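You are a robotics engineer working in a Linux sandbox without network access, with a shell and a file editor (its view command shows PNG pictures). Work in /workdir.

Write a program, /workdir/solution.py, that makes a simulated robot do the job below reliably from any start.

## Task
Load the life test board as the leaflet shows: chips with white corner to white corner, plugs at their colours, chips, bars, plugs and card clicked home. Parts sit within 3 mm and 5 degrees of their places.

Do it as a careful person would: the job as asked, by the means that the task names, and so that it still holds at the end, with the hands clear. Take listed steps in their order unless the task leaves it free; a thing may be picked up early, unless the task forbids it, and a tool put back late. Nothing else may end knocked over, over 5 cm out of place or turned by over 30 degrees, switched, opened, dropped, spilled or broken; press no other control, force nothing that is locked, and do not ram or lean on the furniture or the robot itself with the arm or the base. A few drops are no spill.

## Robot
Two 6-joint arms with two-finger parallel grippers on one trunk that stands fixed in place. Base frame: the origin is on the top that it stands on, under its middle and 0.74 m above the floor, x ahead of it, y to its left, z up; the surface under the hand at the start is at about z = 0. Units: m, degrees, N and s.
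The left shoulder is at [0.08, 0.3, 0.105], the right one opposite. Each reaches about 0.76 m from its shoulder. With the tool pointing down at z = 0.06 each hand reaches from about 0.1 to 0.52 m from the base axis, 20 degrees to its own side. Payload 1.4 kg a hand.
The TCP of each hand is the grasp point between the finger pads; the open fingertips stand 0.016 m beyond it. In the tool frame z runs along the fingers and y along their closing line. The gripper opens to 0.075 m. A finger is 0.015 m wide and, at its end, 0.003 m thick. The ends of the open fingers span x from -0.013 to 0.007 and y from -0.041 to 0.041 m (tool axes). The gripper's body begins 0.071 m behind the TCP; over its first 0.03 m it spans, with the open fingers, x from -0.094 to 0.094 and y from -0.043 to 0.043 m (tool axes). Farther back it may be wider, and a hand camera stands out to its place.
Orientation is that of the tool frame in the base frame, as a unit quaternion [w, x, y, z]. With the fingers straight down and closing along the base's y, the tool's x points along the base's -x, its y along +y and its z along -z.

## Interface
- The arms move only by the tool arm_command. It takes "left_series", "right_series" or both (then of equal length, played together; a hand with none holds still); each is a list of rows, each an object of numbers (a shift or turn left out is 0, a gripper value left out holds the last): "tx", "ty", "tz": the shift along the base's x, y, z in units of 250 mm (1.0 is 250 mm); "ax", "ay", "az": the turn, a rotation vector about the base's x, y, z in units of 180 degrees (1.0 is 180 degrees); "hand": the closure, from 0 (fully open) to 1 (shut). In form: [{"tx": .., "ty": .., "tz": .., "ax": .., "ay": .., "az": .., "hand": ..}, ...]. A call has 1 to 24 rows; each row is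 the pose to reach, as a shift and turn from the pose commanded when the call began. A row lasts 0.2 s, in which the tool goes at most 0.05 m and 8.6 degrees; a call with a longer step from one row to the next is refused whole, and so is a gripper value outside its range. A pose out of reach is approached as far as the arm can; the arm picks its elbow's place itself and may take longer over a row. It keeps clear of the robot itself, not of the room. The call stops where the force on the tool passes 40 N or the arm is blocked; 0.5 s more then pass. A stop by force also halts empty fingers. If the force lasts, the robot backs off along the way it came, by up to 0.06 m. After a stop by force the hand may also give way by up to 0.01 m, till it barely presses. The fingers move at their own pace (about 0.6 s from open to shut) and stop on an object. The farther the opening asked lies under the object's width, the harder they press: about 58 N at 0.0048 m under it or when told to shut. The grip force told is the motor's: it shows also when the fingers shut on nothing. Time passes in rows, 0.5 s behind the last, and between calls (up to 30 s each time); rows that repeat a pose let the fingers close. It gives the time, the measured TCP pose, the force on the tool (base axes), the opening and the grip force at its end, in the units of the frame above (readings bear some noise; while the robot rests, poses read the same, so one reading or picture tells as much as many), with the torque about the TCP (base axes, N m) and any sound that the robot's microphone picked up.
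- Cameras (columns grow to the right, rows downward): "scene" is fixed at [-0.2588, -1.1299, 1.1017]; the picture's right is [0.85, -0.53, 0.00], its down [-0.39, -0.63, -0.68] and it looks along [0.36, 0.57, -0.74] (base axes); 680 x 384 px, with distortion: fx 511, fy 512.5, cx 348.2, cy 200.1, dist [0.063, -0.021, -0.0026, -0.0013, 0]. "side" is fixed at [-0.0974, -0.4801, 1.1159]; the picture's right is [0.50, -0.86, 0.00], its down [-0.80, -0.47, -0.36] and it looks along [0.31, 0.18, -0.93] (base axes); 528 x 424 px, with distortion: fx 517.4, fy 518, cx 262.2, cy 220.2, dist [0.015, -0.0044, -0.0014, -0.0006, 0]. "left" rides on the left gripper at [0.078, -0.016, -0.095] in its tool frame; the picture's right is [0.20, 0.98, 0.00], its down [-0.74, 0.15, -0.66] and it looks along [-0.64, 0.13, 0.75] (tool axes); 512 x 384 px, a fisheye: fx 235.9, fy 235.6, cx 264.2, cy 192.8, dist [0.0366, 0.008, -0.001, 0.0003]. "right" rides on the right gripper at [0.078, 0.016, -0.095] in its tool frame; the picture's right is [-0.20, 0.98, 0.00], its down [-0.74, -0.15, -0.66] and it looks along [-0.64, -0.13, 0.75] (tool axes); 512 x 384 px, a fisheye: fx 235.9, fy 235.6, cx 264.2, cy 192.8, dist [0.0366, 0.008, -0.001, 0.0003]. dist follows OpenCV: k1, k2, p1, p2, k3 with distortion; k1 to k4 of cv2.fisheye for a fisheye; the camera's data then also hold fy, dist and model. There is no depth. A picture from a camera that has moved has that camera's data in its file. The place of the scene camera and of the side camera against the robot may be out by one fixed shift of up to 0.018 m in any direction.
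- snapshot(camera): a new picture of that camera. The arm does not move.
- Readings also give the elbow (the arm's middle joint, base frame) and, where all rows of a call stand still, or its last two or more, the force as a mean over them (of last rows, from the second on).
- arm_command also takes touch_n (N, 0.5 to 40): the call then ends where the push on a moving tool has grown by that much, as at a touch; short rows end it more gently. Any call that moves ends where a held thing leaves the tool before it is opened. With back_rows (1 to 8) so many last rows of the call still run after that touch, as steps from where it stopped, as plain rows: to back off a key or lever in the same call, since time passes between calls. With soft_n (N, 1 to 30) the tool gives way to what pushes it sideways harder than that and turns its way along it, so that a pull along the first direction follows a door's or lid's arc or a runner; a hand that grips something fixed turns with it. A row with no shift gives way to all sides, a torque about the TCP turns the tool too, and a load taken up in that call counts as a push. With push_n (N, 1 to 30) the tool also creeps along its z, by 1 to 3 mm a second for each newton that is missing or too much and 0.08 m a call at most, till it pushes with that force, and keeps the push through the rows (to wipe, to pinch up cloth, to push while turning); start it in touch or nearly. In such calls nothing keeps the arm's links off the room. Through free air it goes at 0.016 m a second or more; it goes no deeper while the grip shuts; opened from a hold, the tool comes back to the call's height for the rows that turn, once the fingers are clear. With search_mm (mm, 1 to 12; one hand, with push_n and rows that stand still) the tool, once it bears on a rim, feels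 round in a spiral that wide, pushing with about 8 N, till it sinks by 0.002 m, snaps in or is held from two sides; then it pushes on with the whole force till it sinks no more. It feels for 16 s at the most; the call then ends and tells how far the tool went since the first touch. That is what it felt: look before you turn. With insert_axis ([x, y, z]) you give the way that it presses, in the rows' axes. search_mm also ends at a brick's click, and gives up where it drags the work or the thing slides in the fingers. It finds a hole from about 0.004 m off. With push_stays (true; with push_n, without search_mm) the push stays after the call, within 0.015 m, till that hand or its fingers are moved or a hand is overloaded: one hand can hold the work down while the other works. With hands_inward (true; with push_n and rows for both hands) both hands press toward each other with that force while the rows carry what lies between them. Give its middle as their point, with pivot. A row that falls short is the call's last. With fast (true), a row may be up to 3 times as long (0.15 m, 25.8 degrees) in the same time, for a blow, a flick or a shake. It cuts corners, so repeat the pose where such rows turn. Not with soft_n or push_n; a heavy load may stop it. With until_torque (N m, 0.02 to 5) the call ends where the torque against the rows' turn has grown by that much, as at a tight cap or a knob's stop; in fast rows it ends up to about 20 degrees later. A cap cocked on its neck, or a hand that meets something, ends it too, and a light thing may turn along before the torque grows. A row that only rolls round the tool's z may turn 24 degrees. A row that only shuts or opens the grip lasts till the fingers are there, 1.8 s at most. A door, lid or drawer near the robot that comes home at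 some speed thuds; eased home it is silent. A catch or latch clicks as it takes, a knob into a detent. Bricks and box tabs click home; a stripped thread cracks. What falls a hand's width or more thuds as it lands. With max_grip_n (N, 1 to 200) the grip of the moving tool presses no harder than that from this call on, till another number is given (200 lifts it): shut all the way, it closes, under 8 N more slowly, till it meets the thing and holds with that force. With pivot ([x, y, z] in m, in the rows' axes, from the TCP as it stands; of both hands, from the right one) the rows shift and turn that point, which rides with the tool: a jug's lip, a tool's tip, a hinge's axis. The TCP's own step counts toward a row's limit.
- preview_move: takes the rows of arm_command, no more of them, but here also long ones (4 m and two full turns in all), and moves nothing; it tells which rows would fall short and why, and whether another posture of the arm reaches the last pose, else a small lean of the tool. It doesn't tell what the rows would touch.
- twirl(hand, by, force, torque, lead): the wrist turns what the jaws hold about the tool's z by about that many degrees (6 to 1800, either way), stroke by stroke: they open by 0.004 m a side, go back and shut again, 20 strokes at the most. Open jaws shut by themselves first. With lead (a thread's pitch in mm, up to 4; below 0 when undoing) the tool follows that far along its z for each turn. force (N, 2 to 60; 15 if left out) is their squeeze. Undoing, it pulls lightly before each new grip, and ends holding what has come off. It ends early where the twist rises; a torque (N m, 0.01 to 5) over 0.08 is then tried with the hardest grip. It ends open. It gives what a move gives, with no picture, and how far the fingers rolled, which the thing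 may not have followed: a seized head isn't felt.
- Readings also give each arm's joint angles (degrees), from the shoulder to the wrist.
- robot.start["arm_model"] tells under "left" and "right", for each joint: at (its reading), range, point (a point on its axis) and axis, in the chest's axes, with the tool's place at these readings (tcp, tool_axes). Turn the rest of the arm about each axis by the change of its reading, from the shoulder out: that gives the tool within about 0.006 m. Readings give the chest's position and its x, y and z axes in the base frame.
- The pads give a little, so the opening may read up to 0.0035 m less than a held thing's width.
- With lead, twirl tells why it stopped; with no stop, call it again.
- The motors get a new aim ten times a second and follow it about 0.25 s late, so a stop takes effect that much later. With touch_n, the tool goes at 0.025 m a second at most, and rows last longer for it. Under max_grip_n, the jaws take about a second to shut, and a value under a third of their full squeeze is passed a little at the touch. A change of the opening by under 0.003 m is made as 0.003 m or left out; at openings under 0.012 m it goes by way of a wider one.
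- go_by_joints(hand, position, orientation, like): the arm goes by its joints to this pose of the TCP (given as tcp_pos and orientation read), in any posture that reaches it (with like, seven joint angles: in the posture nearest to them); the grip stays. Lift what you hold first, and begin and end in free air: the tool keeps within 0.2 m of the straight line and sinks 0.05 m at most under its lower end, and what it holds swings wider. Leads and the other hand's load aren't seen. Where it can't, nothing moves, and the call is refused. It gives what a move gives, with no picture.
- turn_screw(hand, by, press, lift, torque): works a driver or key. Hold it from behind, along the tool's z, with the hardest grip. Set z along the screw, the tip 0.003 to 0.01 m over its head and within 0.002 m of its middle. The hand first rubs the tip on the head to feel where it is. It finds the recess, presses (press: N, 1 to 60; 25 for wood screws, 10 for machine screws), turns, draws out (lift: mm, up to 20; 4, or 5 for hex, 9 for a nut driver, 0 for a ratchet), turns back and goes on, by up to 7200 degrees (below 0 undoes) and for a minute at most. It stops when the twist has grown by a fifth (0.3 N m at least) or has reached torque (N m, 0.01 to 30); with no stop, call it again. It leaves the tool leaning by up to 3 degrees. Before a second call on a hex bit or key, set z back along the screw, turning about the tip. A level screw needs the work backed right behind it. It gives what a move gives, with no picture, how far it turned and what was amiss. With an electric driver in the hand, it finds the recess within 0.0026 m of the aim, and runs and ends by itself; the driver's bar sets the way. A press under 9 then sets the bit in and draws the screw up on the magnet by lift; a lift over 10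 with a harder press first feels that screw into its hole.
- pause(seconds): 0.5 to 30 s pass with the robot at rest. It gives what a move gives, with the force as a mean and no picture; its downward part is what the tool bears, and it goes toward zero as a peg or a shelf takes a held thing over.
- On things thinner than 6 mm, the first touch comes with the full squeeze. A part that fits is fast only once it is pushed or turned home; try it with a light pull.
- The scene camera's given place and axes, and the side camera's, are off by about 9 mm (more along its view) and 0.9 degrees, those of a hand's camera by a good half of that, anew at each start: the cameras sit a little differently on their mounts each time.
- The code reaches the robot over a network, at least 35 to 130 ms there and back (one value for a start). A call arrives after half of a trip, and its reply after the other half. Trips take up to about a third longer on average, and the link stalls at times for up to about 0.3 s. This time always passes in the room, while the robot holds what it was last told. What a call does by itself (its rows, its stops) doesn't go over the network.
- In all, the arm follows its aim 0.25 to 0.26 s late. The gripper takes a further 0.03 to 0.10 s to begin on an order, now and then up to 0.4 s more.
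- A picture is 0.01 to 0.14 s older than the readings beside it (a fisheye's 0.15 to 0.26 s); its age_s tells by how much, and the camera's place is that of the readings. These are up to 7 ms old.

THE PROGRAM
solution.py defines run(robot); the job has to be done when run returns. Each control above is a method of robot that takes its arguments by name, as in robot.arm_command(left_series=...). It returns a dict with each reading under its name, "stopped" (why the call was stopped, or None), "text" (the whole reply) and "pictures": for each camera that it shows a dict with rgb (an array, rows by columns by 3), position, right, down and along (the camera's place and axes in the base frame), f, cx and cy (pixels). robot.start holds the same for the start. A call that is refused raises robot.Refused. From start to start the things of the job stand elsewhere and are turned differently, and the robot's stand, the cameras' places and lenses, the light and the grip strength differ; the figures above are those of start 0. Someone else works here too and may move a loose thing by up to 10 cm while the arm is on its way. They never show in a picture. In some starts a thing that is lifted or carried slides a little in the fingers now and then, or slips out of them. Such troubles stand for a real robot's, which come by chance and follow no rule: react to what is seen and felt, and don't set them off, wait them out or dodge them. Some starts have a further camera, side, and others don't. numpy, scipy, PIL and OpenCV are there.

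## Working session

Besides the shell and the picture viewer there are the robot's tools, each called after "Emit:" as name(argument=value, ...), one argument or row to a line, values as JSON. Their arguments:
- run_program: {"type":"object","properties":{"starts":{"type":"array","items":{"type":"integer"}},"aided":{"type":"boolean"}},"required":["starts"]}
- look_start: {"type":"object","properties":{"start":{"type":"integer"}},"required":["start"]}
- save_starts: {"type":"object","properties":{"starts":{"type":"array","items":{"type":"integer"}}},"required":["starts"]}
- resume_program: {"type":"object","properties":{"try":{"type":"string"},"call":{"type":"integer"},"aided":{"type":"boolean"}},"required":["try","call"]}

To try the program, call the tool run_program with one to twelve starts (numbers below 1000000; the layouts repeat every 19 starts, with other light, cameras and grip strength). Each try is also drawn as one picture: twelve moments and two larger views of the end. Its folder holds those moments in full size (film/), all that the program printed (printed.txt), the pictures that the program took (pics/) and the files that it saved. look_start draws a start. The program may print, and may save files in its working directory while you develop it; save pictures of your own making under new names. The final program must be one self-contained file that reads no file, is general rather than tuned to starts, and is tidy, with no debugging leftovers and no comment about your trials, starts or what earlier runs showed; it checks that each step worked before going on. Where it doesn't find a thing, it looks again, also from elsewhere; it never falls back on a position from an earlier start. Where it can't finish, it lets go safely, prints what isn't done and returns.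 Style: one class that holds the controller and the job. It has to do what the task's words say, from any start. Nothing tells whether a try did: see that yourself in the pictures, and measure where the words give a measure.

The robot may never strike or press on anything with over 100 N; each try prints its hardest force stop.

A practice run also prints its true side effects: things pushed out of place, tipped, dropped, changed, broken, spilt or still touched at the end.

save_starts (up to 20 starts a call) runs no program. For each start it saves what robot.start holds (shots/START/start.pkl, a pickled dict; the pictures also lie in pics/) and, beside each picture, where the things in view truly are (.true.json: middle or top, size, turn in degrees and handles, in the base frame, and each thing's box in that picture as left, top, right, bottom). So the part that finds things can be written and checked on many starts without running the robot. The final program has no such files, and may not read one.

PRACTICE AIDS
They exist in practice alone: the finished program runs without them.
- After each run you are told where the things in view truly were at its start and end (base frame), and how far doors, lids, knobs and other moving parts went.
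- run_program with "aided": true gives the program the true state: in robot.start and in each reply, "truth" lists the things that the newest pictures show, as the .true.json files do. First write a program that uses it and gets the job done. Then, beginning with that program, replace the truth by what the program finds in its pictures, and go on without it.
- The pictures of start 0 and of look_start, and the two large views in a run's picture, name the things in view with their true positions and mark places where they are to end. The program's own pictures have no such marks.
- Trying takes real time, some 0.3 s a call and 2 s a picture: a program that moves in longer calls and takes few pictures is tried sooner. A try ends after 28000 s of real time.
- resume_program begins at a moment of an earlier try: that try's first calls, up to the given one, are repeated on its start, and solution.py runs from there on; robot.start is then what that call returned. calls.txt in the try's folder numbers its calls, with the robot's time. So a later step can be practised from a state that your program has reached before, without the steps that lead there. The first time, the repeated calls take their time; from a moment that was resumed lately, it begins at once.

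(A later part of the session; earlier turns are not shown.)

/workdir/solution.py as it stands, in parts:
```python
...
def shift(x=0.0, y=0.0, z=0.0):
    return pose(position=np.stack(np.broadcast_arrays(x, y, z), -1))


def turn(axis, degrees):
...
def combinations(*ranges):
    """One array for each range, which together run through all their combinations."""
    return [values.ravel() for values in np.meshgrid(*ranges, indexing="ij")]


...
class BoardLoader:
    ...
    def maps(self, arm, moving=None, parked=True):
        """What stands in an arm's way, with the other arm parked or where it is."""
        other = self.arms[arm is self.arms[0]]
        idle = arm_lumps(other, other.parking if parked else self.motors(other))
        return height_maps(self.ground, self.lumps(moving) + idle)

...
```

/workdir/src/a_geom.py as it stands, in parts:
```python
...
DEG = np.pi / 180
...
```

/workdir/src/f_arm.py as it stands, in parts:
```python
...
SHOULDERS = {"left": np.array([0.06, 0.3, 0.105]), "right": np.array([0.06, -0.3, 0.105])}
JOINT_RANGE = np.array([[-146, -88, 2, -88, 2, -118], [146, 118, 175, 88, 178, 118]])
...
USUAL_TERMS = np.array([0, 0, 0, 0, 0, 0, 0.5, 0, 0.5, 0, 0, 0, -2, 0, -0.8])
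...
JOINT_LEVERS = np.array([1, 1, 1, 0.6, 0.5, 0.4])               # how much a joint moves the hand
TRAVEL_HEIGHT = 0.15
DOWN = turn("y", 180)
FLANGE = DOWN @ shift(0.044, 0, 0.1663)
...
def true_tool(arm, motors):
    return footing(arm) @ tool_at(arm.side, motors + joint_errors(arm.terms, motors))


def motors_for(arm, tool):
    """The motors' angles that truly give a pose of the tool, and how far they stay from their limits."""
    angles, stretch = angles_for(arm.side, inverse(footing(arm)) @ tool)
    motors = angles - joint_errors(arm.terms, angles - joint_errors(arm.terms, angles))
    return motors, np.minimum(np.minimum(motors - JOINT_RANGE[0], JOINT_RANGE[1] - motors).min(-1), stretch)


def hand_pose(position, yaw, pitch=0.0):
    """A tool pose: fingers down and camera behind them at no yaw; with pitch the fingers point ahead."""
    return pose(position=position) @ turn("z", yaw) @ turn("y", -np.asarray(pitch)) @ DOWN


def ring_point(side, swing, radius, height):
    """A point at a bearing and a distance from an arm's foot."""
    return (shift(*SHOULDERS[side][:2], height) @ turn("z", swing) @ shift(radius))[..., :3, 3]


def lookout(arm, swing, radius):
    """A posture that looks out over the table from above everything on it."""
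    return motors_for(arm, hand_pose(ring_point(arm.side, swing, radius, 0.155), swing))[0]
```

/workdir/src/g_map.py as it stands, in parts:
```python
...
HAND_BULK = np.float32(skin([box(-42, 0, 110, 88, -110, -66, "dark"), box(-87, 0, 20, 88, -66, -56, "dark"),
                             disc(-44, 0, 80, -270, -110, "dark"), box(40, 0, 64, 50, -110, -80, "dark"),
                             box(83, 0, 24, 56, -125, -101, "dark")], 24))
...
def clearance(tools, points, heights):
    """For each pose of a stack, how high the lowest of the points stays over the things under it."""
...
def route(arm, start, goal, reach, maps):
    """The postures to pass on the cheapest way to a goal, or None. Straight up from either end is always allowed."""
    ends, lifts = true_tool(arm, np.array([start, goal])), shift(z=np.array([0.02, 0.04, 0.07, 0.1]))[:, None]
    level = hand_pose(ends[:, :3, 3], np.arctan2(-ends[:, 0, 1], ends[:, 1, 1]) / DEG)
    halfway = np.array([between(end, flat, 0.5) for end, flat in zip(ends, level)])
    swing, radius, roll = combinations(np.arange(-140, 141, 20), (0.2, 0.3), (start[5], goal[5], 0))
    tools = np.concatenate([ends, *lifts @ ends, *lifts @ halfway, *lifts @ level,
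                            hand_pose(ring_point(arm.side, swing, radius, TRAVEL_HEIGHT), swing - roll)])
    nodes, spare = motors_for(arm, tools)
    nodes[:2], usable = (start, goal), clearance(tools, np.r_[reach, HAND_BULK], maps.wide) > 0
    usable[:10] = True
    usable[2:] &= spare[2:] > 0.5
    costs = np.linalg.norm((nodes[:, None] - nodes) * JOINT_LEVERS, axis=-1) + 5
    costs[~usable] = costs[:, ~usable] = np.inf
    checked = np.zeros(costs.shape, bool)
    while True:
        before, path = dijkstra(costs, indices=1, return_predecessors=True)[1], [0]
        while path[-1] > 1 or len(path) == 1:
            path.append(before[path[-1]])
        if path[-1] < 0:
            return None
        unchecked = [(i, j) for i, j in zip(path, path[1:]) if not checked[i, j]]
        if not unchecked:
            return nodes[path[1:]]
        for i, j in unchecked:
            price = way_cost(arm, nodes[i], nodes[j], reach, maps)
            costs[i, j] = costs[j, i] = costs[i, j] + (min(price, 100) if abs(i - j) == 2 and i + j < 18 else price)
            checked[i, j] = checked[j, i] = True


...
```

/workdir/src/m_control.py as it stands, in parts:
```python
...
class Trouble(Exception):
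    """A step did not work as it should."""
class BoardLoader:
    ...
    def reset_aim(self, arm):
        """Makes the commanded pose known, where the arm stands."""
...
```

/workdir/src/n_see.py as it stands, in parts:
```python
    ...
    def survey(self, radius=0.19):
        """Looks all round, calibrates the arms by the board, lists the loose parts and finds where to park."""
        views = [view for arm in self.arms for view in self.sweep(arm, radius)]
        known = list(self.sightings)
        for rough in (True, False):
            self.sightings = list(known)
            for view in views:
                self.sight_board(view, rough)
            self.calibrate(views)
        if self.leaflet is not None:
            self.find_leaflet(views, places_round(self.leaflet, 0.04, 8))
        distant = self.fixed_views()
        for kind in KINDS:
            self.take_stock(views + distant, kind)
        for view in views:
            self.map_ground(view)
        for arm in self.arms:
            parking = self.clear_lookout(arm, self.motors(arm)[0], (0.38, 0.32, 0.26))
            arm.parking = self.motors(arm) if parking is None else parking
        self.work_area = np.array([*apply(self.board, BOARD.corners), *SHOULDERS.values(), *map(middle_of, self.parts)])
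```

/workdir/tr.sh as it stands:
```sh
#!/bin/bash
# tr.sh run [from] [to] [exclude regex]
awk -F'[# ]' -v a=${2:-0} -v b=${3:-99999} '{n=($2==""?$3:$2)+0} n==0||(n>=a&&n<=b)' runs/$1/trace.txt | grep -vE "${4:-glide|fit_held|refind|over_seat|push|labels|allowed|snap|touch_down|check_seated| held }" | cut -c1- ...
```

```bash
cd /workdir && python - <<'E'
import re
p='src/m_control.py';s=open(p).read()
s=s.replace('''            short = re.search(rf"out of reach[^(]*\\b{len(batch)} \\(", self.reading["text"])
            reason = self.reading["stopped"] or short and "a pose is out of reach"
            if reason:
                if "robot's body" in self.reading["text"]:
                    arm.barred.append(arm.aim)
                self.reset_aim(arm)
                raise Trouble(reason)
''','''            short = re.search(r"out of reach\\D*(\\d+)(.*)", self.reading["text"])
            if short and "robot's body" in short[2]:
                arm.barred.append(batch[int(short[1]) - 1])
            if short or self.reading["stopped"]:
                self.reset_aim(arm)
                raise Trouble("a pose is out of reach" if short else "the move was stopped")
''')
open(p,'w').write(s)
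p='src/f_arm.py';s=open(p).read()
s=s.replace('''    return motors_for(arm, hand_pose(ring_point(arm.side, swing, radius, 0.155), swing))[0]
''','''    motors = motors_for(arm, hand_pose(ring_point(arm.side, swing, radius, 0.155), swing))[0]
    return np.minimum(motors, JOINT_RANGE[1] - 5)
''')
open(p,'w').write(s)
E
cat > tmp/u1.py <<'E'
exec(open('pre.py').read())
arm=Record(side='left',terms=USUAL_TERMS)
for r in (0.16,0.19,0.24,0.26,0.32,0.38):
    m=lookout(arm,90,r);T=true_tool(arm,m);print(r,m.round(),T[:3,3],np.arccos(-T[2,2])/DEG)
E
python tmp/u1.py; cat src/a_geom.py | sed -n 1,89p
```

```text
0.16 [ 89. -14. 110.  83.  89.  -1.] [0.06  0.467 0.154] 1.5702834216017563
0.19 [ 89.  -8. 105.  83.  89.  -1.] [0.06  0.491 0.155] 0.26095080994471065
0.24 [89.  3. 94. 83. 89. -1.] [0.06  0.54  0.155] 1.2489631698061449e-05
0.26 [89.  7. 90. 83. 89. -1.] [0.06  0.561 0.155] 0.17576545396831872
0.32 [90. 21. 72. 83. 89. -0.] [0.06  0.636 0.153] 3.8086519636871583
0.38 [90. 39. 44. 83. 89. -0.] [0.06  0.738 0.151] 13.655700801778066
"""Loads the life test board: chips, heat sinks, clamp bars, load plugs and the pattern card.

Every part and the board have a shape model whose edges are fitted to the hand cameras' pictures. A part is
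picked, regripped on the table if need be, lined up with its seat in the picture, felt in and pressed home.
Poses are 4 x 4 matrices in metres, angles are degrees, and shapes are given in millimetres.
"""
import re
from contextlib import suppress
from functools import lru_cache
from types import SimpleNamespace as Record

import cv2
import numpy as np
from scipy.optimize import least_squares, linear_sum_assignment
from scipy.sparse.csgraph import dijkstra
from scipy.spatial import ConvexHull
from scipy.spatial.transform import Rotation

MM = 0.001
DEG = np.pi / 180


# ---------------------------------------------------------------- poses, singly or in stacks

def pose(rotation=np.eye(3), position=(0, 0, 0)):
    m = np.zeros(np.broadcast_shapes(np.shape(rotation)[:-2], np.shape(position)[:-1]) + (4, 4))
    m[..., :3, :3], m[..., :3, 3], m[..., 3, 3] = rotation, position, 1
    return m


def shift(x=0.0, y=0.0, z=0.0):
    return pose(position=np.stack(np.broadcast_arrays(x, y, z), -1))


def turn(axis, degrees):
    i, j = {"x": (1, 2), "y": (2, 0), "z": (0, 1)}[axis]
    angle = np.asarray(degrees) * DEG
    m = np.tile(np.eye(4), angle.shape + (1, 1))
    m[..., i, i] = m[..., j, j] = np.cos(angle)
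    m[..., j, i], m[..., i, j] = np.sin(angle), -np.sin(angle)
    return m


def inverse(m):
    back = np.swapaxes(m[..., :3, :3], -1, -2)
    return pose(back, -(back @ m[..., :3, 3:])[..., 0])


def apply(m, points):
    """Points moved by a pose, or by each pose of a stack."""
    moved = np.asarray(points) @ np.swapaxes(m[..., :3, :3], -1, -2)
    return moved + (m[..., None, :3, 3] if np.ndim(points) > 1 else m[..., :3, 3])


def unit(v):
    return v / (np.linalg.norm(v, axis=-1, keepdims=True) + 1e-12)


def from_twist(twist):
    """A pose from a shift and a rotation vector."""
    twist = np.array(twist, float)
    return pose(Rotation.from_rotvec(twist[..., 3:]).as_matrix(), twist[..., :3])


def to_twist(m):
    return np.concatenate([m[..., :3, 3], Rotation.from_matrix(m[..., :3, :3]).as_rotvec()], -1)


def between(first, second, shares):
    """Poses on the straight way from the first to the second."""
    return first @ from_twist(np.multiply.outer(shares, to_twist(inverse(first) @ second)))


def apart(first, second):
    """The distance and the angle between two poses."""
    twist = to_twist(inverse(first) @ second)
    return np.linalg.norm(twist[..., :3], axis=-1), np.linalg.norm(twist[..., 3:], axis=-1) / DEG


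def spread(millimetres, degrees):
    """Standard deviations of a twist."""
    return np.r_[np.broadcast_to(millimetres, 3) * MM, np.broadcast_to(degrees, 3) * DEG]


def combinations(*ranges):
    """One array for each range, which together run through all their combinations."""
    return [values.ravel() for values in np.meshgrid(*ranges, indexing="ij")]
```

```bash
cd /workdir && python - <<'E'
p='src/f_arm.py';s=open(p).read()
s=s.replace('''TRAVEL_HEIGHT = 0.15
''','''TRAVEL_HEIGHT = 0.155
''')
old=s[s.index('def ring_point'):]
new='''def lookout(arm, swing, radius, roll=0):
    """A posture at a bearing and a distance from an arm's foot that looks over the table from above everything on it."""
    point = (shift(*SHOULDERS[arm.side][:2], TRAVEL_HEIGHT) @ turn("z", swing) @ shift(radius))[..., :3, 3]
    return np.clip(motors_for(arm, hand_pose(point, swing - roll))[0], JOINT_RANGE[0] + 4, JOINT_RANGE[1] - 4)


'''
s=s.replace(old,new);open(p,'w').write(s)
p='src/g_map.py';s=open(p).read()
old=s[s.index('    swing, radius, roll = combinations'):s.index('    usable[:10] = True')]
new='''    ring = lookout(arm, *combinations(np.arange(-140, 141, 20), (0.2, 0.3), (start[5], goal[5], 0)))
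    tools = np.concatenate([ends, *lifts @ ends, *lifts @ halfway, *lifts @ level, true_tool(arm, ring)])
    nodes, spare = motors_for(arm, tools)
    nodes[:2], usable = (start, goal), clearance(tools, np.r_[reach, HAND_BULK], maps.wide) > 0
'''
s=s.replace(old,new).replace("usable[2:] &= spare[2:] > 0.5","usable[2:] &= spare[2:] > 1");open(p,'w').write(s)
p='src/n_see.py';s=open(p).read()
s=s.replace("(0.38, 0.32, 0.26)","(0.35, 0.31, 0.26)");open(p,'w').write(s)
E
grep -n "ring_point" src/*.py tmp/t15.py
cat >> dev/trace.py <<'E'
SKIP=[]
_load=BoardLoader.load
BoardLoader.load=lambda J,k: True if k.name in SKIP else (_load(J,k) or bool(SKIP))
E
cat > mk.sh <<'E'
#!/bin/bash
# mk.sh [dev file] [extra line]: builds solution.py
cd /workdir; cat src/[a-y]_*.py > solution.py
if [ -n "$1" ]; then cat "$1" >> solution.py; echo "$2" >> solution.py; else cat src/z_*.py >> solution.py; fi
python -m py_compile solution.py
E
./mk.sh dev/trace.py "SKIP=['chip','heat sink','clamp bar']"
```

```text
tmp/t15.py:22:        a.parking=motors_for(a,hand_pose(ring_point(a.side,sw,.38 if sw!=10 else .19,.155),sw))[0]
```

Emit:
run_program(
  starts=[19,20,21],
)

```text
start 19: the program ran to its end; ended at 838 s after 675 calls; force stops 0; side effects: lt card is still touched; picture: runs/017_start19/film.png
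truly, at the start (base frame, m): heat sink middle [0.345, 0.092, 0.013], turned -12.0 degrees; heat sink middle [0.1, 0.072, 0.013], turned 66.0 degrees; heat sink middle [0.438, -0.177, 0.013], turned 173.0 degrees; ceramic chip middle [0.219, 0.037, 0.017], turned -92.0 degrees; clamp bar middle [0.289, -0.646, 0.006], turned -89.0 degrees; red load plug middle [0.17, -0.757, 0.007], turned 131.0 degrees; ceramic chip middle [0.216, -0.038, 0.017], turned -92.0 degrees; clamp bar middle [0.275, -0.682, 0.006], turned -90.0 degrees; yellow load plug middle [0.121, -0.496, 0.007], turned -147.0 degrees; ceramic chip middle [0.213, -0.113, 0.017], turned -92.0 degrees; clamp bar middle [0.248, -0.774, 0.006], turned -112.0 degrees; white load plug middle [0.091, -0.583, 0.007], turned 52.0 degrees; pattern card middle [0.318, -0.57, 0.032], turned -85.0 degrees; board leaflet middle [0.56, -0.46, 0.133], turned -82.0 degrees; card block middle [0.318, -0.569, 0.007], turned -85.0 degrees; chip stand middle [0.216, -0.038, 0.006], turned -92.0 degrees
truly, at the end (base frame, m): heat sink middle [0.345, 0.092, 0.013], turned -12.0 degrees; heat sink middle [0.1, 0.072, 0.013], turned 66.0 degrees; heat sink middle [0.439, -0.178, 0.013], turned 173.0 degrees; ceramic chip middle [0.219, 0.037, 0.017], turned -92.0 degrees; clamp bar middle [0.289, -0.646, 0.006], turned -89.0 degrees; red load plug middle [0.189, -0.27, 0.032], turned 90.0 degrees; ceramic chip middle [0.216, -0.038, 0.017], turned -92.0 degrees; clamp bar middle [0.275, -0.682, 0.006], turned -90.0 degrees; yellow load plug middle [0.189, -0.35, 0.032], turned -89.0 degrees; ceramic chip middle [0.213, -0.113, 0.017], turned -92.0 degrees; clamp bar middle [0.248, -0.774, 0.006], turned -112.0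 degrees; white load plug middle [0.188, -0.43, 0.033], turned -91.0 degrees; pattern card middle [0.253, -0.485, 0.073], turned -91.0 degrees; card block middle [0.317, -0.568, 0.007], turned -85.0 degrees; plug carrier middle [0.18, -0.635, 0.005], turned -90.0 degrees; board leaflet middle [0.56, -0.46, 0.133], turned -82.0 degrees
 return (shift(*spots.T)[:, None, None] @ yaws[:, None] @ rests).reshape(-1, 4, 4)
            ~~~~~~~~~~~~~~~~~~~~~~~~~~~~~~~~~~~~~~~~~~~~~~~^~~~~~~
ValueError: matmul: Input operand 1 has a mismatch in its core dimension 0, with gufunc signature (n?,k),(k,m?)->(n?,m?) (size 0 is different from 4)

start 20: the program ran to its end; ended at 716 s after 682 calls; force stops 0; side effects: lt card is still touched; picture: runs/017_start20/film.png
truly, at the start (base frame, m): heat sink middle [0.275, -0.083, 0.013], turned 1.0 degrees; heat sink middle [0.298, 0.098, 0.013], turned -61.0 degrees; heat sink middle [0.366, -0.128, 0.013], turned -168.0 degrees; ceramic chip middle [0.163, -0.05, 0.017], turned -104.0 degrees; clamp bar middle [0.258, -0.575, 0.006], turned -104.0 degrees; red load plug middle [-0.038, -0.602, 0.007], turned -11.0 degrees; ceramic chip middle [0.145, -0.123, 0.017], turned -104.0 degrees; clamp bar middle [0.318, -0.685, 0.006], turned -66.0 degrees; yellow load plug middle [0.092, -0.486, 0.007], turned -14.0 degrees; ceramic chip middle [0.127, -0.196, 0.017], turned -104.0 degrees; clamp bar middle [0.167, -0.79, 0.006], turned -85.0 degrees; white load plug middle [-0.003, -0.546, 0.007], turned -97.0 degrees; pattern card middle [0.361, -0.571, 0.032], turned -123.0 degrees; board leaflet middle [0.571, -0.291, 0.133], turned -95.0 degrees; card block middle [0.362, -0.569, 0.007], turned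 -123.0 degrees; chip stand middle [0.145, -0.123, 0.006], turned -104.0 degrees
truly, at the end (base frame, m): heat sink middle [0.275, -0.083, 0.013], turned 1.0 degrees; heat sink middle [0.298, 0.098, 0.013], turned -61.0 degrees; heat sink middle [0.366, -0.128, 0.013], turned -168.0 degrees; ceramic chip middle [0.163, -0.05, 0.017], turned -104.0 degrees; clamp bar middle [0.258, -0.575, 0.006], turned -104.0 degrees; red load plug middle [0.189, -0.27, 0.032], turned -90.0 degrees; ceramic chip middle [0.145, -0.123, 0.017], turned -104.0 degrees; clamp bar middle [0.318, -0.685, 0.006], turned -66.0 degrees; yellow load plug middle [0.189, -0.35, 0.033], turned 90.0 degrees; ceramic chip middle [0.127, -0.196, 0.017], turned -104.0 degrees; clamp bar middle [0.167, -0.79, 0.006], turned -85.0 degrees; white load plug middle [0.189, -0.43, 0.033], turned 89.0 degrees; pattern card middle [0.253, -0.482, 0.087], turned -91.0 degrees; card block middle [0.361, -0.569, 0.007], turned -123.0 degrees; plug carrier middle [0.18, -0.635, 0.005], turned -90.0 degrees; board leaflet middle [0.571, -0.291, 0.133], turned -95.0 degrees
 return (shift(*spots.T)[:, None, None] @ yaws[:, None] @ rests).reshape(-1, 4, 4)
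            ~~~~~~~~~~~~~~~~~~~~~~~~~~~~~~~~~~~~~~~~~~~~~~~^~~~~~~
ValueError: matmul: Input operand 1 has a mismatch in its core dimension 0, with gufunc signature (n?,k),(k,m?)->(n?,m?) (size 0 is different from 4)

start 21: the program ran to its end; ended at 614 s after 466 calls; force stops 0; side effects: none; picture: runs/017_start21/film.png
truly, at the start (base frame, m): heat sink middle [0.395, 0.101, 0.013], turned -175.0 degrees; heat sink middle [0.357, -0.051, 0.013], turned -67.0 degrees; heat sink middle [0.422, -0.143, 0.013], turned 62.0 degrees; ceramic chip middle [0.146, 0.063, 0.017], turned -65.0 degrees; clamp bar middle [0.36, -0.643, 0.006], turned -98.0 degrees; red load plug middle [-0.006, -0.723, 0.007], turned 136.0 degrees; ceramic chip middle [0.177, -0.005, 0.017], turned -65.0 degrees; clamp bar middle [0.263, -0.694, 0.006], turned -96.0 degrees; yellow load plug middle [0.141, -0.492, 0.007], turned -9.0 degrees; ceramic chip middle [0.209, -0.073, 0.017], turned -65.0 degrees; clamp bar middle [0.384, -0.717, 0.006], turned -72.0 degrees; white load plug middle [0.108, -0.679, 0.007], turned 101.0 degrees; pattern card middle [0.327, -0.582, 0.032], turned -95.0 degrees; board leaflet middle [0.554, -0.431, 0.133], turned -84.0 degrees; card block middle [0.327, -0.581, 0.007], turned -95.0 degrees; chip stand middle [0.177, -0.005, 0.006], turned -65.0 degrees
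truly, at the end (base frame, m): heat sink middle [0.395, 0.101, 0.013], turned -175.0 degrees; heat sink middle [0.357, -0.051, 0.013], turned -67.0 degrees; heat sink middle [0.422, -0.143, 0.013], turned 62.0 degrees; ceramic chip middle [0.146, 0.063, 0.017], turned -65.0 degrees; clamp bar middle [0.36, -0.643, 0.006], turned -98.0 degrees; red load plug middle [0.189, -0.27, 0.032], turned -90.0 degrees; ceramic chip middle [0.177, -0.005, 0.017], turned -65.0 degrees; clamp bar middle [0.263, -0.694, 0.006], turned -96.0 degrees; yellow load plug middle [0.189, -0.35, 0.032], turned 90.0 degrees; ceramic chip middle [0.208, -0.065, 0.017], turned -65.0 degrees; clamp bar middle [0.384, -0.717, 0.006], turned -72.0 degrees; white load plug middle [0.189, -0.43, 0.033], turned 90.0 degrees; pattern card middle [0.256, -0.484, 0.047], turned -89.0 degrees; plug carrier middle [0.18, -0.635, 0.005], turned -90.0 degrees; card block middle [0.327, -0.581, 0.007], turned -96.0 degrees
Not done: 3 x chip
Not done: 3 x heat sink
Not done: 3 x clamp bar
```

```bash
cd /workdir && W=170 ./tr.sh 017_start21 0 9999 "glide|fit_held|refind|over_seat|push|labels|allowed| held " | cut -c1-170 | head -90
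```

```text
#44 t44 survey board (238,-349,0,y-90) leaflet (519,-436,0,y-84) chi(209,-70,12,y-65)0.73 chi(177,-2,12,y-65)0.70 chi(148,61,12,y-65)0.68 hea(394,101,0,y5)0.90 hea(420,-1
#44 t44 plan white plug (91,-682,7,y101) price 18.2 right skew0 open44 w26 tilt 49>41 to (120,-630,0,y90) spot
#53 TROUBLE Trouble('the part has moved') < load step pick
#54 t73 plan white plug (79,-684,7,y104) price 19.6 right skew0 open44 w26 tilt 49>41 to (50,-665,0,y90) spot
#104 t132 survey board (238,-348,0,y-90) leaflet (540,-423,0,y-85) chi(176,-1,12,y-65)0.72 chi(209,-69,12,y-65)0.71 chi(148,63,12,y-65)0.70 hea(394,101,0,y5)0.90 hea(420,
#104 t132 plan white plug (92,-681,7,y101) price 19.9 right skew0 open44 w26 tilt 49>41 to (85,-595,0,y90) spot
#129 t178 plan white plug (85,-630,0,y90) price 3.7 right skew0 open24 w14 tilt 7>7 to (187,-428,18,y90) seat
#156 t211 touch_down white plug RIM [3.1 3.1 -1.7 0.2 -0.1 0.2]
#164 t217 touch_down white plug [-0.8 -0.1 -2. -0.1 -0. -0.]
#172 t224 touch_down white plug [-1. -0.1 -2.2 -0.1 0.1 -0.2]
 #178 arm_command {'heard': 'snap'}
#183 t236 plan yellow plug (142,-477,7,y-9) price 23.7 right skew0 open46 w28 tilt 14>14 to (136,-604,7,y-120) spot
#187 TROUBLE Trouble('the part needs another grip') < load step pick
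#188 t249 plan yellow plug (143,-478,7,y-9) price 26.2 right skew0 open46 w28 tilt 14>14 to (50,-613,7,y180) spot
#212 t292 plan yellow plug (85,-683,7,y180) price 18.9 right skew0 open44 w26 tilt 49>41 to (85,-525,0,y90) spot
#235 t330 plan yellow plug (50,-595,0,y60) price 5.3 right skew0 open32 w14 tilt 7>7 to (187,-348,18,y90) seat
#262 t368 touch_down yellow plug RIM [3.8 3. -1.4 -0.6 -0.1 -0.3]
#270 t375 touch_down yellow plug [-1.2 -0.3 -2.9 -0. 0.1 -0.6]
 #276 arm_command {'heard': 'snap'}
#281 t388 plan red plug (-21,-737,7,y135) price 19.7 right skew0 open44 w26 tilt 49>41 to (155,-105,0,y-90) spot
#305 t430 plan red plug (155,-105,0,y-90) price 5.8 left skew0 open32 w14 tilt 34>34 to (187,-268,18,y-90) seat
#335 t474 touch_down red plug RIM [3.3 2.4 -1.4 0.2 -0.2 -0.]
#343 t481 touch_down red plug [0.3 1.6 -0.1 -0. 0.1 -0.]
#351 t488 touch_down red plug [0.8 1.7 -0.1 -0. -0.1 -0.]
#359 t495 touch_down red plug [0.3 1.7 -0.1 0.2 -0.1 -0.1]
#367 t501 touch_down red plug [1.9 1.3 -0. 0.3 -0.4 -0.3]
#375 t508 touch_down red plug [0.1 -0.4 -0.3 0.1 0.3 -0.4]
#383 t514 touch_down red plug [2.4 0.3 -0.4 0.1 -0.1 -0.1]
#391 t521 touch_down red plug [2.3 0.4 -0.9 0.6 -0.3 -0.3]
#399 t528 touch_down red plug [2.3 0.3 -0.5 0.2 -0.5 0.1]
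#407 t535 touch_down red plug [2.6 0.3 -2.2 0.2 -0.7 -0.1]
 #412 arm_command {'heard': 'snap'}
#418 t557 plan pattern card (324,-584,4,y85) price 1.5 right skew0 open30 w12 tilt 0>0 to (255,-483,18,y90) seat
#447 t593 touch_down pattern card RIM [2.8 -0.4 -3.2 -1.8 0.1 0.5]
#455 t600 touch_down pattern card [-0.6 -1.4 -2.2 -1. -0. -0.]
 #460 arm_command {'heard': 'snap'}
END cpu 127 missing [3, 3, 3, 0, 0, 0, 0]
```

View /workdir/runs/017_start21/film.png

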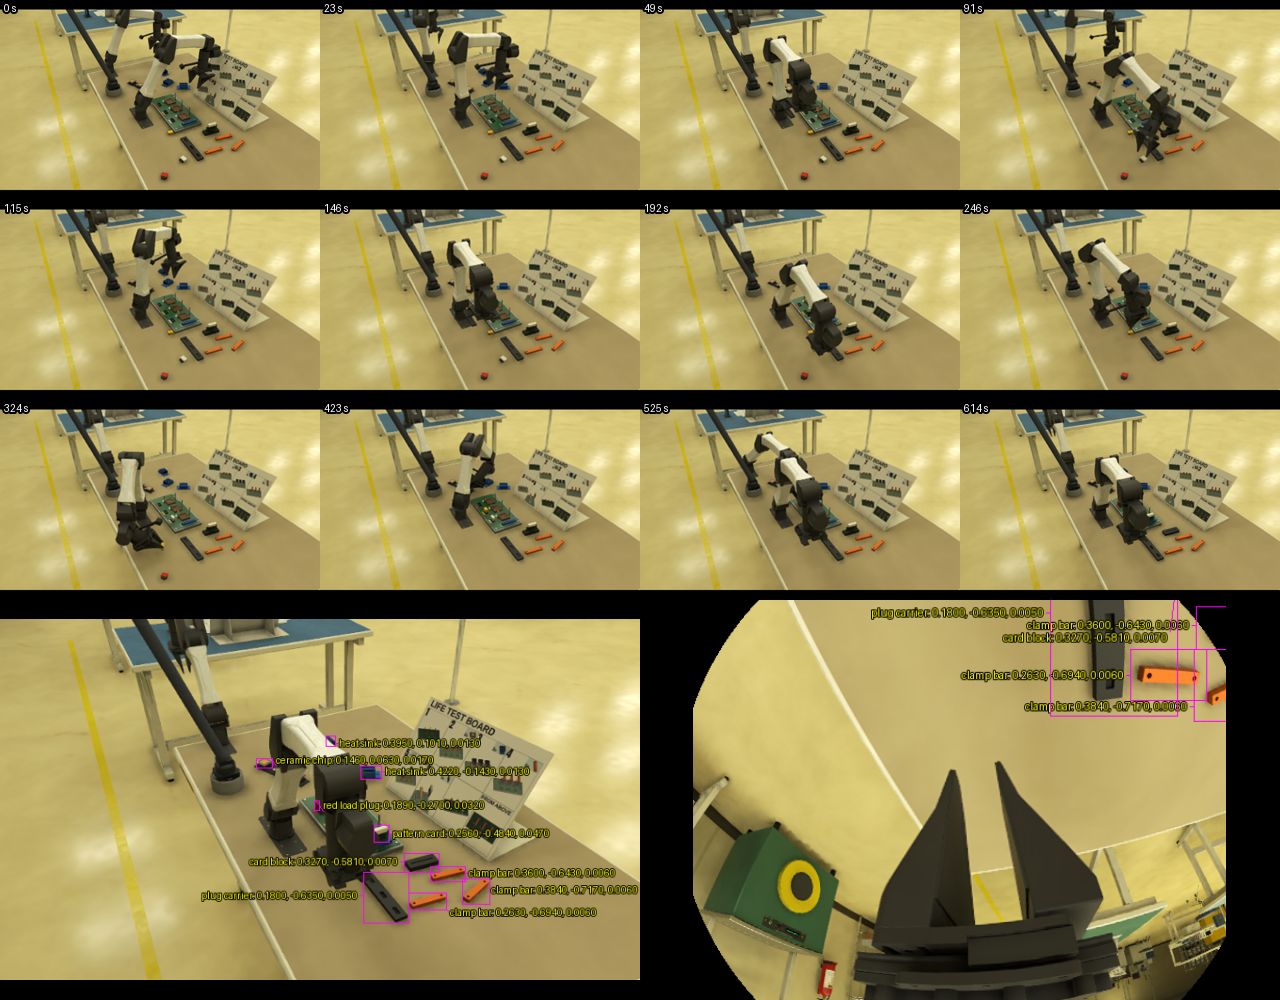

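```bash
cd /workdir && W=150 ./tr.sh 017_start21 44 104 "labels|allowed|glide" | head -30; echo; W=150 ./tr.sh 017_start19 0 9999 "glide|fit_held|refind|over_seat|push|labels|allowed| held " | cut -c1-130 | head -70
```

```text
#44 t44 survey board (238,-349,0,y-90) leaflet (519,-436,0,y-84) chi(209,-70,12,y-65)0.73 chi(177,-2,12,y-65)0.70 chi(148,61,12,y-65)0.68 hea(394,101,
#44 t44 plan white plug (91,-682,7,y101) price 18.2 right skew0 open44 w26 tilt 49>41 to (120,-630,0,y90) spot
#49 t68 refind moved 1.2 (90,-683,6,y101) dz-0.8 0.70
#53 t71 refind moved 13.0 (79,-684,5,y104) dz-1.8 0.79
#53 TROUBLE Trouble('the part has moved') < load step pick
#54 t73 plan white plug (79,-684,7,y104) price 19.6 right skew0 open44 w26 tilt 49>41 to (50,-665,0,y90) spot
#57 t80 refind moved 6.8 (81,-690,6,y115) dz-1.3 0.52
#61 TROUBLE Trouble("the part isn't where it was") < load step pick refind
#104 t132 survey board (238,-348,0,y-90) leaflet (540,-423,0,y-85) chi(176,-1,12,y-65)0.72 chi(209,-69,12,y-65)0.71 chi(148,63,12,y-65)0.70 hea(394,10
#104 t132 plan white plug (92,-681,7,y101) price 19.9 right skew0 open44 w26 tilt 49>41 to (85,-595,0,y90) spot
END cpu 127 missing [3, 3, 3, 0, 0, 0, 0]

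#44 t44 survey board (240,-351,0,y-90) leaflet (550,-463,0,y-84) chi(221,30,12,y-93)0.77 chi(213,-115,12,y-92)0.73 chi(216,-39,12,
#44 t44 plan white plug (81,-577,7,y52) price 21.4 right skew0 open46 w28 tilt 0>0 to (374,-226,7,y-150) spot
#68 t88 plan white plug (374,-226,7,y-150) price 15.4 left skew0 open44 w26 tilt 49>41 to (365,-105,0,y-30) spot
#78 TROUBLE Trouble('the part has moved') < load step pick
#79 t113 plan white plug (384,-248,7,y-156) price 16.4 left skew0 open44 w26 tilt 49>41 to (365,-105,0,y-30) spot
#82 TROUBLE Trouble('the part needs another grip') < load step pick
#83 t120 plan white plug (378,-235,7,y-151) price 17.7 right skew0 open44 w26 tilt 49>41 to (295,0,0,y-150) spot
#107 t162 plan white plug (295,-70,0,y-150) price 3.1 right skew0 open44 w26 tilt 14>14 to (189,-431,18,y90) seat
#111 TROUBLE Trouble('the part needs another grip') < load step pick
#112 t171 plan white plug (295,-67,7,y-150) price 23.2 right skew0 open46 w28 tilt 7>7 to (365,-158,7,y180) spot
#135 t202 plan white plug (356,-191,7,y150) price 18.0 left skew0 open44 w26 tilt 49>41 to (190,140,0,y-60) spot
#140 TROUBLE Trouble('the part needs another grip') < load step pick
#141 t222 plan white plug (358,-207,7,y147) price 26.0 right skew0 open44 w26 tilt 14>14 to (330,-158,7,y180) spot
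#146 TROUBLE Trouble('the part needs another grip') < load step pick
#147 t243 plan white plug (357,-188,7,y150) price 20.7 left skew0 open44 w26 tilt 35>55 to (295,0,0,y30) spot
#172 t286 plan white plug (295,-140,0,y-30) price 3.5 right skew0 open44 w26 tilt 7>7 to (189,-431,18,y-90) seat
#196 t323 plan white plug (295,-140,0,y-90) price 4.2 right skew0 open44 w26 tilt 0>0 to (189,-431,18,y-90) seat
#222 t353 touch_down white plug RIM [3.2 0.3 0.4 0.4 0.6 -0.4]
#230 t360 touch_down white plug [-3. -0.3 -4.5 -1.5 0.2 0.2]
#242 TROUBLE Trouble('the part jams in its guides') < load step insert
#255 t387 touch_down white plug RIM [3. 1.7 -5. -0.2 0.2 0.1]
#263 t394 touch_down white plug [0.2 -1.1 -1.1 -0.2 0.2 -0.4]
#271 t400 touch_down white plug [-0.1 1.6 -3.2 -0.2 -0.7 -0.1]
 #277 arm_command {'heard': 'snap'}
#282 t412 plan yellow plug (131,-508,7,y-147) price 24.5 right skew0 open46 w28 tilt 0>0 to (374,-226,7,y-150) spot
#305 t442 plan yellow plug (374,-226,7,y-150) price 18.1 left skew0 open44 w26 tilt 49>41 to (365,-105,0,y-30) spot
#329 t485 plan yellow plug (365,-140,0,y-30) price 4.8 right skew0 open32 w14 tilt 7>7 to (189,-351,18,y-90) seat
#358 t530 touch_down yellow plug RIM [3.6 3.7 -2.7 0.6 -0.2 -0.3]
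#366 t536 touch_down yellow plug [0.5 -0.2 -1.3 -0.4 -0.3 -0.4]
#374 t543 touch_down yellow plug [0.7 -0.2 -2. -0.2 -0.1 0.2]
#382 t549 touch_down yellow plug [-1.6 -2.1 0.4 -0.4 0.7 0.4]
#390 t556 touch_down yellow plug [-1.3 -0.8 -0.5 -0.2 0.5 -0.3]
#398 t562 touch_down yellow plug [-1.9 -1.1 -0.1 -0.3 0.1 -0.1]
#406 t569 touch_down yellow plug [-2.4 -1.2 0.1 -0.4 0.7 0.1]
#414 t576 touch_down yellow plug [-1. -2.3 0.3 -0.2 -0. 0.1]
#422 t583 touch_down yellow plug [1. -0.2 -2.6 0.2 -0.1 0.2]
 #428 arm_command {'heard': 'snap'}
#433 t596 plan red plug (159,-770,7,y130) price 22.7 right skew0 open36 w26 tilt 49>41 to (365,-210,0,y30) spot
#457 t634 plan red plug (365,-210,0,y30) price 4.8 right skew0 open32 w14 tilt 7>7 to (189,-271,18,y90) seat
#484 t663 touch_down red plug RIM [3.1 2.6 -2.1 -0.1 0.2 -0.3]
#492 t670 touch_down red plug [-1.2 2.3 0.1 0.3 0.4 -0.]
#500 t677 touch_down red plug [0.3 0.1 -1.8 0.3 0.4 0.]
#508 t683 touch_down red plug [-1.4 1.8 -0.4 0.1 0.5 0.1]
#516 t690 touch_down red plug [0.7 0. -2.6 0.3 -0.1 0.3]
 #522 arm_command {'heard': 'snap'}
#527 t703 plan pattern card (319,-576,4,y97) price 1.8 right skew0 open30 w12 tilt 7>7 to (256,-485,18,y90) seat
#554 t730 touch_down pattern card RIM [1.1 -1.1 -3.9 -1.8 0.7 0.4]
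#562 t737 touch_down pattern card [-0.6 0.7 -1.1 0.4 0. -0.]
#570 t744 touch_down pattern card [-0.5 -0. -1.3 -0.1 0.3 0.2]
#578 t751 touch_down pattern card [-0.7 0.1 -1.9 -0.2 0.6 0.6]
#586 t758 touch_down pattern card [-0.5 -1.4 -1.3 -0.4 0.1 0.2]
#594 t764 touch_down pattern card [-0.4 -0.8 -1.6 -0.3 0.1 0.5]
#602 t771 touch_down pattern card [-0.6 -1.6 -1.5 -0.7 0.3 0.4]
#610 t778 touch_down pattern card [-0.6 -0.9 -1.7 -0.5 0.1 0.5]
#618 t784 touch_down pattern card [-0.5 -0.8 -1.4 -0.4 -0. 0.2]
#626 t791 touch_down pattern card [-0.4 -1. -1.3 -0.5 -0.1 -0.]
#634 t798 touch_down pattern card [-0.6 -1.2 -1.6 -0.6 -0. 0.6]
#642 t805 touch_down pattern card [-0.4 -0.1 -1.3 -0.3 -0. -0.1]
#643 TROUBLE Trouble("the part doesn't enter its seat") < load step insert enter
#655 t817 touch_down pattern card RIM [3.1 3.2 0.9 -0. 0.1 -0.1]
#663 t823 touch_down pattern card [-0.5 -1.5 -2.6 -0.3 -0. 0.2]
#675 TROUBLE Trouble('the part jams in its guides') < load step insert
CRASH
Traceback (most recent call last):
 File "solution.py", line 1662, in run
 try: J.do_job()
 ~~~~~~~~^^
 File "solution.py", line 1596, in do_job
 all(self.load(kind) for kind in KINDS)
 ~~~^^^^^^^^^^^^^^^^^^^^^^^^^^^^^^^^^^^
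```

```bash
cd /workdir && W=150 ./tr.sh 017_start21 335 385 "labels|allowed|fit_held" | cut -c1-110; echo;  W=150 ./tr.sh 017_start19 366 392 "labels|allowed|fit_held" | cut -c1-110
```

```text
#335 t474 over_seat [3.3 2.4 6.6 0.2 -0.2 -0.] m0.90
#335 t474 touch_down red plug RIM [3.3 2.4 -1.4 0.2 -0.2 -0.]
#336 t476 glide touch off [-0. -0.4 0.8] rot [0. -0.2 0.] F [-0.7, 1.7, -1.3]
#338 t477 over_seat [1.2 2.2 18.8 0.3 -0.9 0.1] m0.90
#339 t478 glide free off [-0.2 -0.5 5.7] rot [-0.1 -0.6 0.1] F [-0.5, 1.9, -0.4]
#340 t479 glide free off [0.8 0.4 -0.2] rot [-0.2 -0.1 -0.] F [-1.3, 4.2, 0.3]
#341 t480 glide touch off [-0.9 -0.5 4.5] rot [0. -0.1 0.1] F [-1.2, 2.7, 1.7]
#343 t481 over_seat [0.3 1.6 7.9 -0. 0.1 -0.] m0.86
#343 t481 touch_down red plug [0.3 1.6 -0.1 -0. 0.1 -0.]
#344 t483 glide touch off [1. 0.7 0.3] rot [-0. 0.1 -0.] F [-1.6, 2.7, -1.2]
#346 t484 over_seat [-0.3 1.5 17.2 -0. 0.1 0.1] m0.97
#347 t485 glide free off [-0.2 0.2 -0.1] rot [-0. 0.3 -0.] F [0.8, -3.2, 0.7]
#348 t486 glide free off [1.1 0.3 1.3] rot [0. 0.3 -0.2] F [0.9, -2.5, 0.2]
#349 t487 glide touch off [0.3 -1.1 5.8] rot [-0.1 -0.5 0.] F [-0.3, -1.9, 3.0]
#351 t488 over_seat [0.8 1.7 7.9 -0. -0.1 -0.] m0.97
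#351 t488 touch_down red plug [0.8 1.7 -0.1 -0. -0.1 -0.]
#352 t489 glide touch off [0.8 0.2 -1.] rot [-0. 0. -0.1] F [-0.6, 3.7, -0.6]
#354 t490 over_seat [0.4 1.6 17. -0.1 -0.2 0.2] m0.84
#355 t492 glide free off [0.9 -1.1 -0.3] rot [-0. -0.3 0.] F [0.6, 0.7, -0.4]
#356 t493 glide free off [0.6 0.5 -2.5] rot [-0. 0.1 -0.1] F [0.3, 1.4, -0.1]
#357 t494 glide touch off [0.6 0. 5.4] rot [-0.1 -0.3 -0.] F [-0.8, 0.0, -0.3]
#359 t495 over_seat [0.3 1.6 7.9 0.2 -0.1 -0.1] m0.93
#359 t495 touch_down red plug [0.3 1.7 -0.1 0.2 -0.1 -0.1]
#360 t496 glide touch off [0.3 0.9 -1.3] rot [-0. 0.1 -0.] F [0.4, 2.2, 0.3]
#362 t497 over_seat [-0.7 1.5 16.3 -0. -0.2 0.2] m0.94
#363 t498 glide free off [0.7 0.2 2.8] rot [0. -0.2 0.] F [-1.3, 0.6, 0.1]
#364 t499 glide free off [1. 1. -2.4] rot [-0.2 0.2 -0.1] F [-1.3, 5.7, -1.1]
#365 t500 glide touch off [0.2 -1.7 5.6] rot [-0.1 -0.6 0.1] F [1.0, -2.8, 0.3]
#367 t501 over_seat [1.8 1.3 8. 0.3 -0.4 -0.3] m0.87
#367 t501 touch_down red plug [1.9 1.3 -0. 0.3 -0.4 -0.3]
#368 t503 glide touch off [-0.3 -0.4 1.1] rot [0.1 -0.3 0.] F [-0.4, 1.9, -0.6]
#370 t504 over_seat [2.8 0.4 18.7 -0. -0.8 -0.2] m0.94
#371 t505 glide free off [0.1 -1.8 3.8] rot [0.2 -0.6 0.1] F [1.2, -1.1, 0.8]
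#372 t505 glide free off [0.4 1.1 -1.4] rot [0. 0.3 -0.1] F [-0.6, 1.8, -0.6]
#373 t507 glide touch off [-0.8 0.2 5.8] rot [0.2 0.1 0.1] F [0.9, -2.8, 0.5]
#375 t508 over_seat [0.1 -0.4 7.7 0.1 0.3 -0.4] m0.93
#375 t508 touch_down red plug [0.1 -0.4 -0.3 0.1 0.3 -0.4]
#376 t509 glide touch off [0.4 -0.4 0.6] rot [0. -0.1 -0.1] F [1.1, -1.2, 0.1]
#378 t510 over_seat [-0. -0.3 18.2 0. -0. -0.3] m0.81
#379 t511 glide free off [0.5 -0.4 5.] rot [-0. -0.2 0.] F [0.3, -0.5, 0.2]
#380 t512 glide free off [-0.1 0.3 -1.9] rot [0.1 0.1 -0.] F [0.6, -3.1, 0.1]
#381 t513 glide touch off [0.5 -1.9 5.6] rot [-0.1 -0.5 0.1] F [1.5, -3.0, 0.5]
#383 t514 over_seat [2.4 0.3 7.6 0.1 -0.1 -0.1] m0.97
#383 t514 touch_down red plug [2.4 0.3 -0.4 0.1 -0.1 -0.1]
#384 t516 glide touch off [-0.1 0.7 -3.9] rot [0.1 0.2 -0.] F [-1.6, 3.1, -0.5]
END cpu 127 missing [3, 3, 3, 0, 0, 0, 0]

#366 t536 over_seat [0.5 -0.2 6.7 -0.4 -0.3 -0.4] m0.73
#366 t536 touch_down yellow plug [0.5 -0.2 -1.3 -0.4 -0.3 -0.4]
#367 t537 glide touch off [-1.4 1.4 -0.4] rot [0.1 0. 0.1] F [-0.1, -0.2, -1.9]
#369 t538 over_seat [0. -0.5 14.8 -0.1 -0.4 -0.7] m0.74
#370 t539 glide free off [1.2 -0.5 1.] rot [-0.5 -0.4 0.4] F [0.4, -0.4, 0.4]
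#371 t540 glide free off [-1.6 0.8 -1.] rot [0.5 0.3 -0.1] F [1.1, -0.2, 0.5]
#372 t542 glide touch off [1.1 -1.1 3.1] rot [-0.2 -0.1 0.] F [-1.1, -1.1, 3.3]
#374 t543 over_seat [0.7 -0.1 6. -0.2 -0.1 0.2] m0.77
#374 t543 touch_down yellow plug [0.7 -0.2 -2. -0.2 -0.1 0.2]
#375 t544 glide touch off [-0.8 0.3 -0.8] rot [0. -0.1 0.1] F [0.3, -0.6, -1.2]
#377 t545 over_seat [0.8 0.1 14.6 -0.1 -0.5 -0.1] m0.82
#378 t546 glide free off [0.5 -0.7 0.9] rot [-0.2 -0.3 0.1] F [0.4, 1.4, -0.1]
#379 t547 glide free off [-1.2 0.2 -0.5] rot [0.4 0.3 -0.2] F [-0.3, 0.0, 0.4]
#380 t548 glide touch off [-0.8 0.1 4.8] rot [0.3 0.1 -0.3] F [-0.8, -1.5, 9.4]
#382 t549 over_seat [-1.5 -2. 8.4 -0.4 0.7 0.4] m0.94
#382 t549 touch_down yellow plug [-1.6 -2.1 0.4 -0.4 0.7 0.4]
#383 t550 glide touch off [-1.2 1.4 -1.1] rot [0.1 -0. -0.2] F [-1.1, -0.5, -1.7]
#385 t552 over_seat [-1. -2.1 15.5 -0.4 -0. 0.7] m0.83
#386 t552 glide free off [0.9 -0.5 -0.1] rot [-0.3 -0.1 -0.3] F [0.7, -0.4, 0.5]
#387 t553 glide free off [-0.3 -0.5 -0.7] rot [0.3 -0.1 -0.] F [0.3, -0.4, -0.2]
#388 t555 glide touch off [0.4 -0.2 4.2] rot [0. -0. 0.1] F [-0.8, -1.2, 6.0]
#390 t556 over_seat [-1.2 -0.8 7.5 -0.2 0.5 -0.3] m0.86
#390 t556 touch_down yellow plug [-1.3 -0.8 -0.5 -0.2 0.5 -0.3]
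#391 t557 glide touch off [-0.9 0.9 -0.6] rot [0.4 0.2 0.] F [0.3, -0.2, -0.6]
CRASH
Traceback (most recent call last):
 File "solution.py", line 1662, in run
 try: J.do_job()
 ~~~~~~~~^^
 File "solution.py", line 1596, in do_job
 all(self.load(kind) for kind in KINDS)
 ~~~^^^^^^^^^^^^^^^^^^^^^^^^^^^^^^^^^^^
 File "solution.py", line 1596, in <genexpr>
 all(self.load(kind) for kind in KINDS)
 ~~~~~~~~~^^^^^^
 File "solution.py", line 1667, in <lambda>
 BoardLoader.load=lambda J,k: True if k.name in SKIP else (_load(J,k) or bool(SKIP))
 ~~~~~^^^^^
 File "solution.py", line 1576, in load
 self.step(kind)
 ~~~~~~~~~^^^^^^
 File "solution.py", line 1543, in step
 move = self.plan(part)
 File "solution.py", line 1648, in g
 self.args=a;pickle.dump((self.robot.n,dump_state(self)),STATES);STATES.flush();return f(self,*a,**k)
 ~^^^^^^^^^^^^^
 File "solution.py", line 1623, in g
 o=f(self,*a,**k);m=after(self,o,*a,**k)
 File "solution.py", line 1310, in plan
 onward, spots = seated, self.free_places(part) if (picks + seated).min() > REGRIP_PRICE else []
 ~~~~~~~~~~~~~~~~^^^^^^
 File "solution.py", line 1273, in free_places
 return (shift(*spots.T)[:, None, None] @ yaws[:, None] @ rests).reshape(-1, 4, 4)
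 ~~~~~~~~~~~~~~~~~~~~~~~~~~~~~~~~~~~~~~~~~~~~~~~^~~~~~~
ValueError: matmul: Input operand 1 has a mismatch in its core dimension 0, with gufunc signature (n?,k),(k,m?

END cpu 113 missing [3, 3, 3, 0, 0, 0, 1]
```

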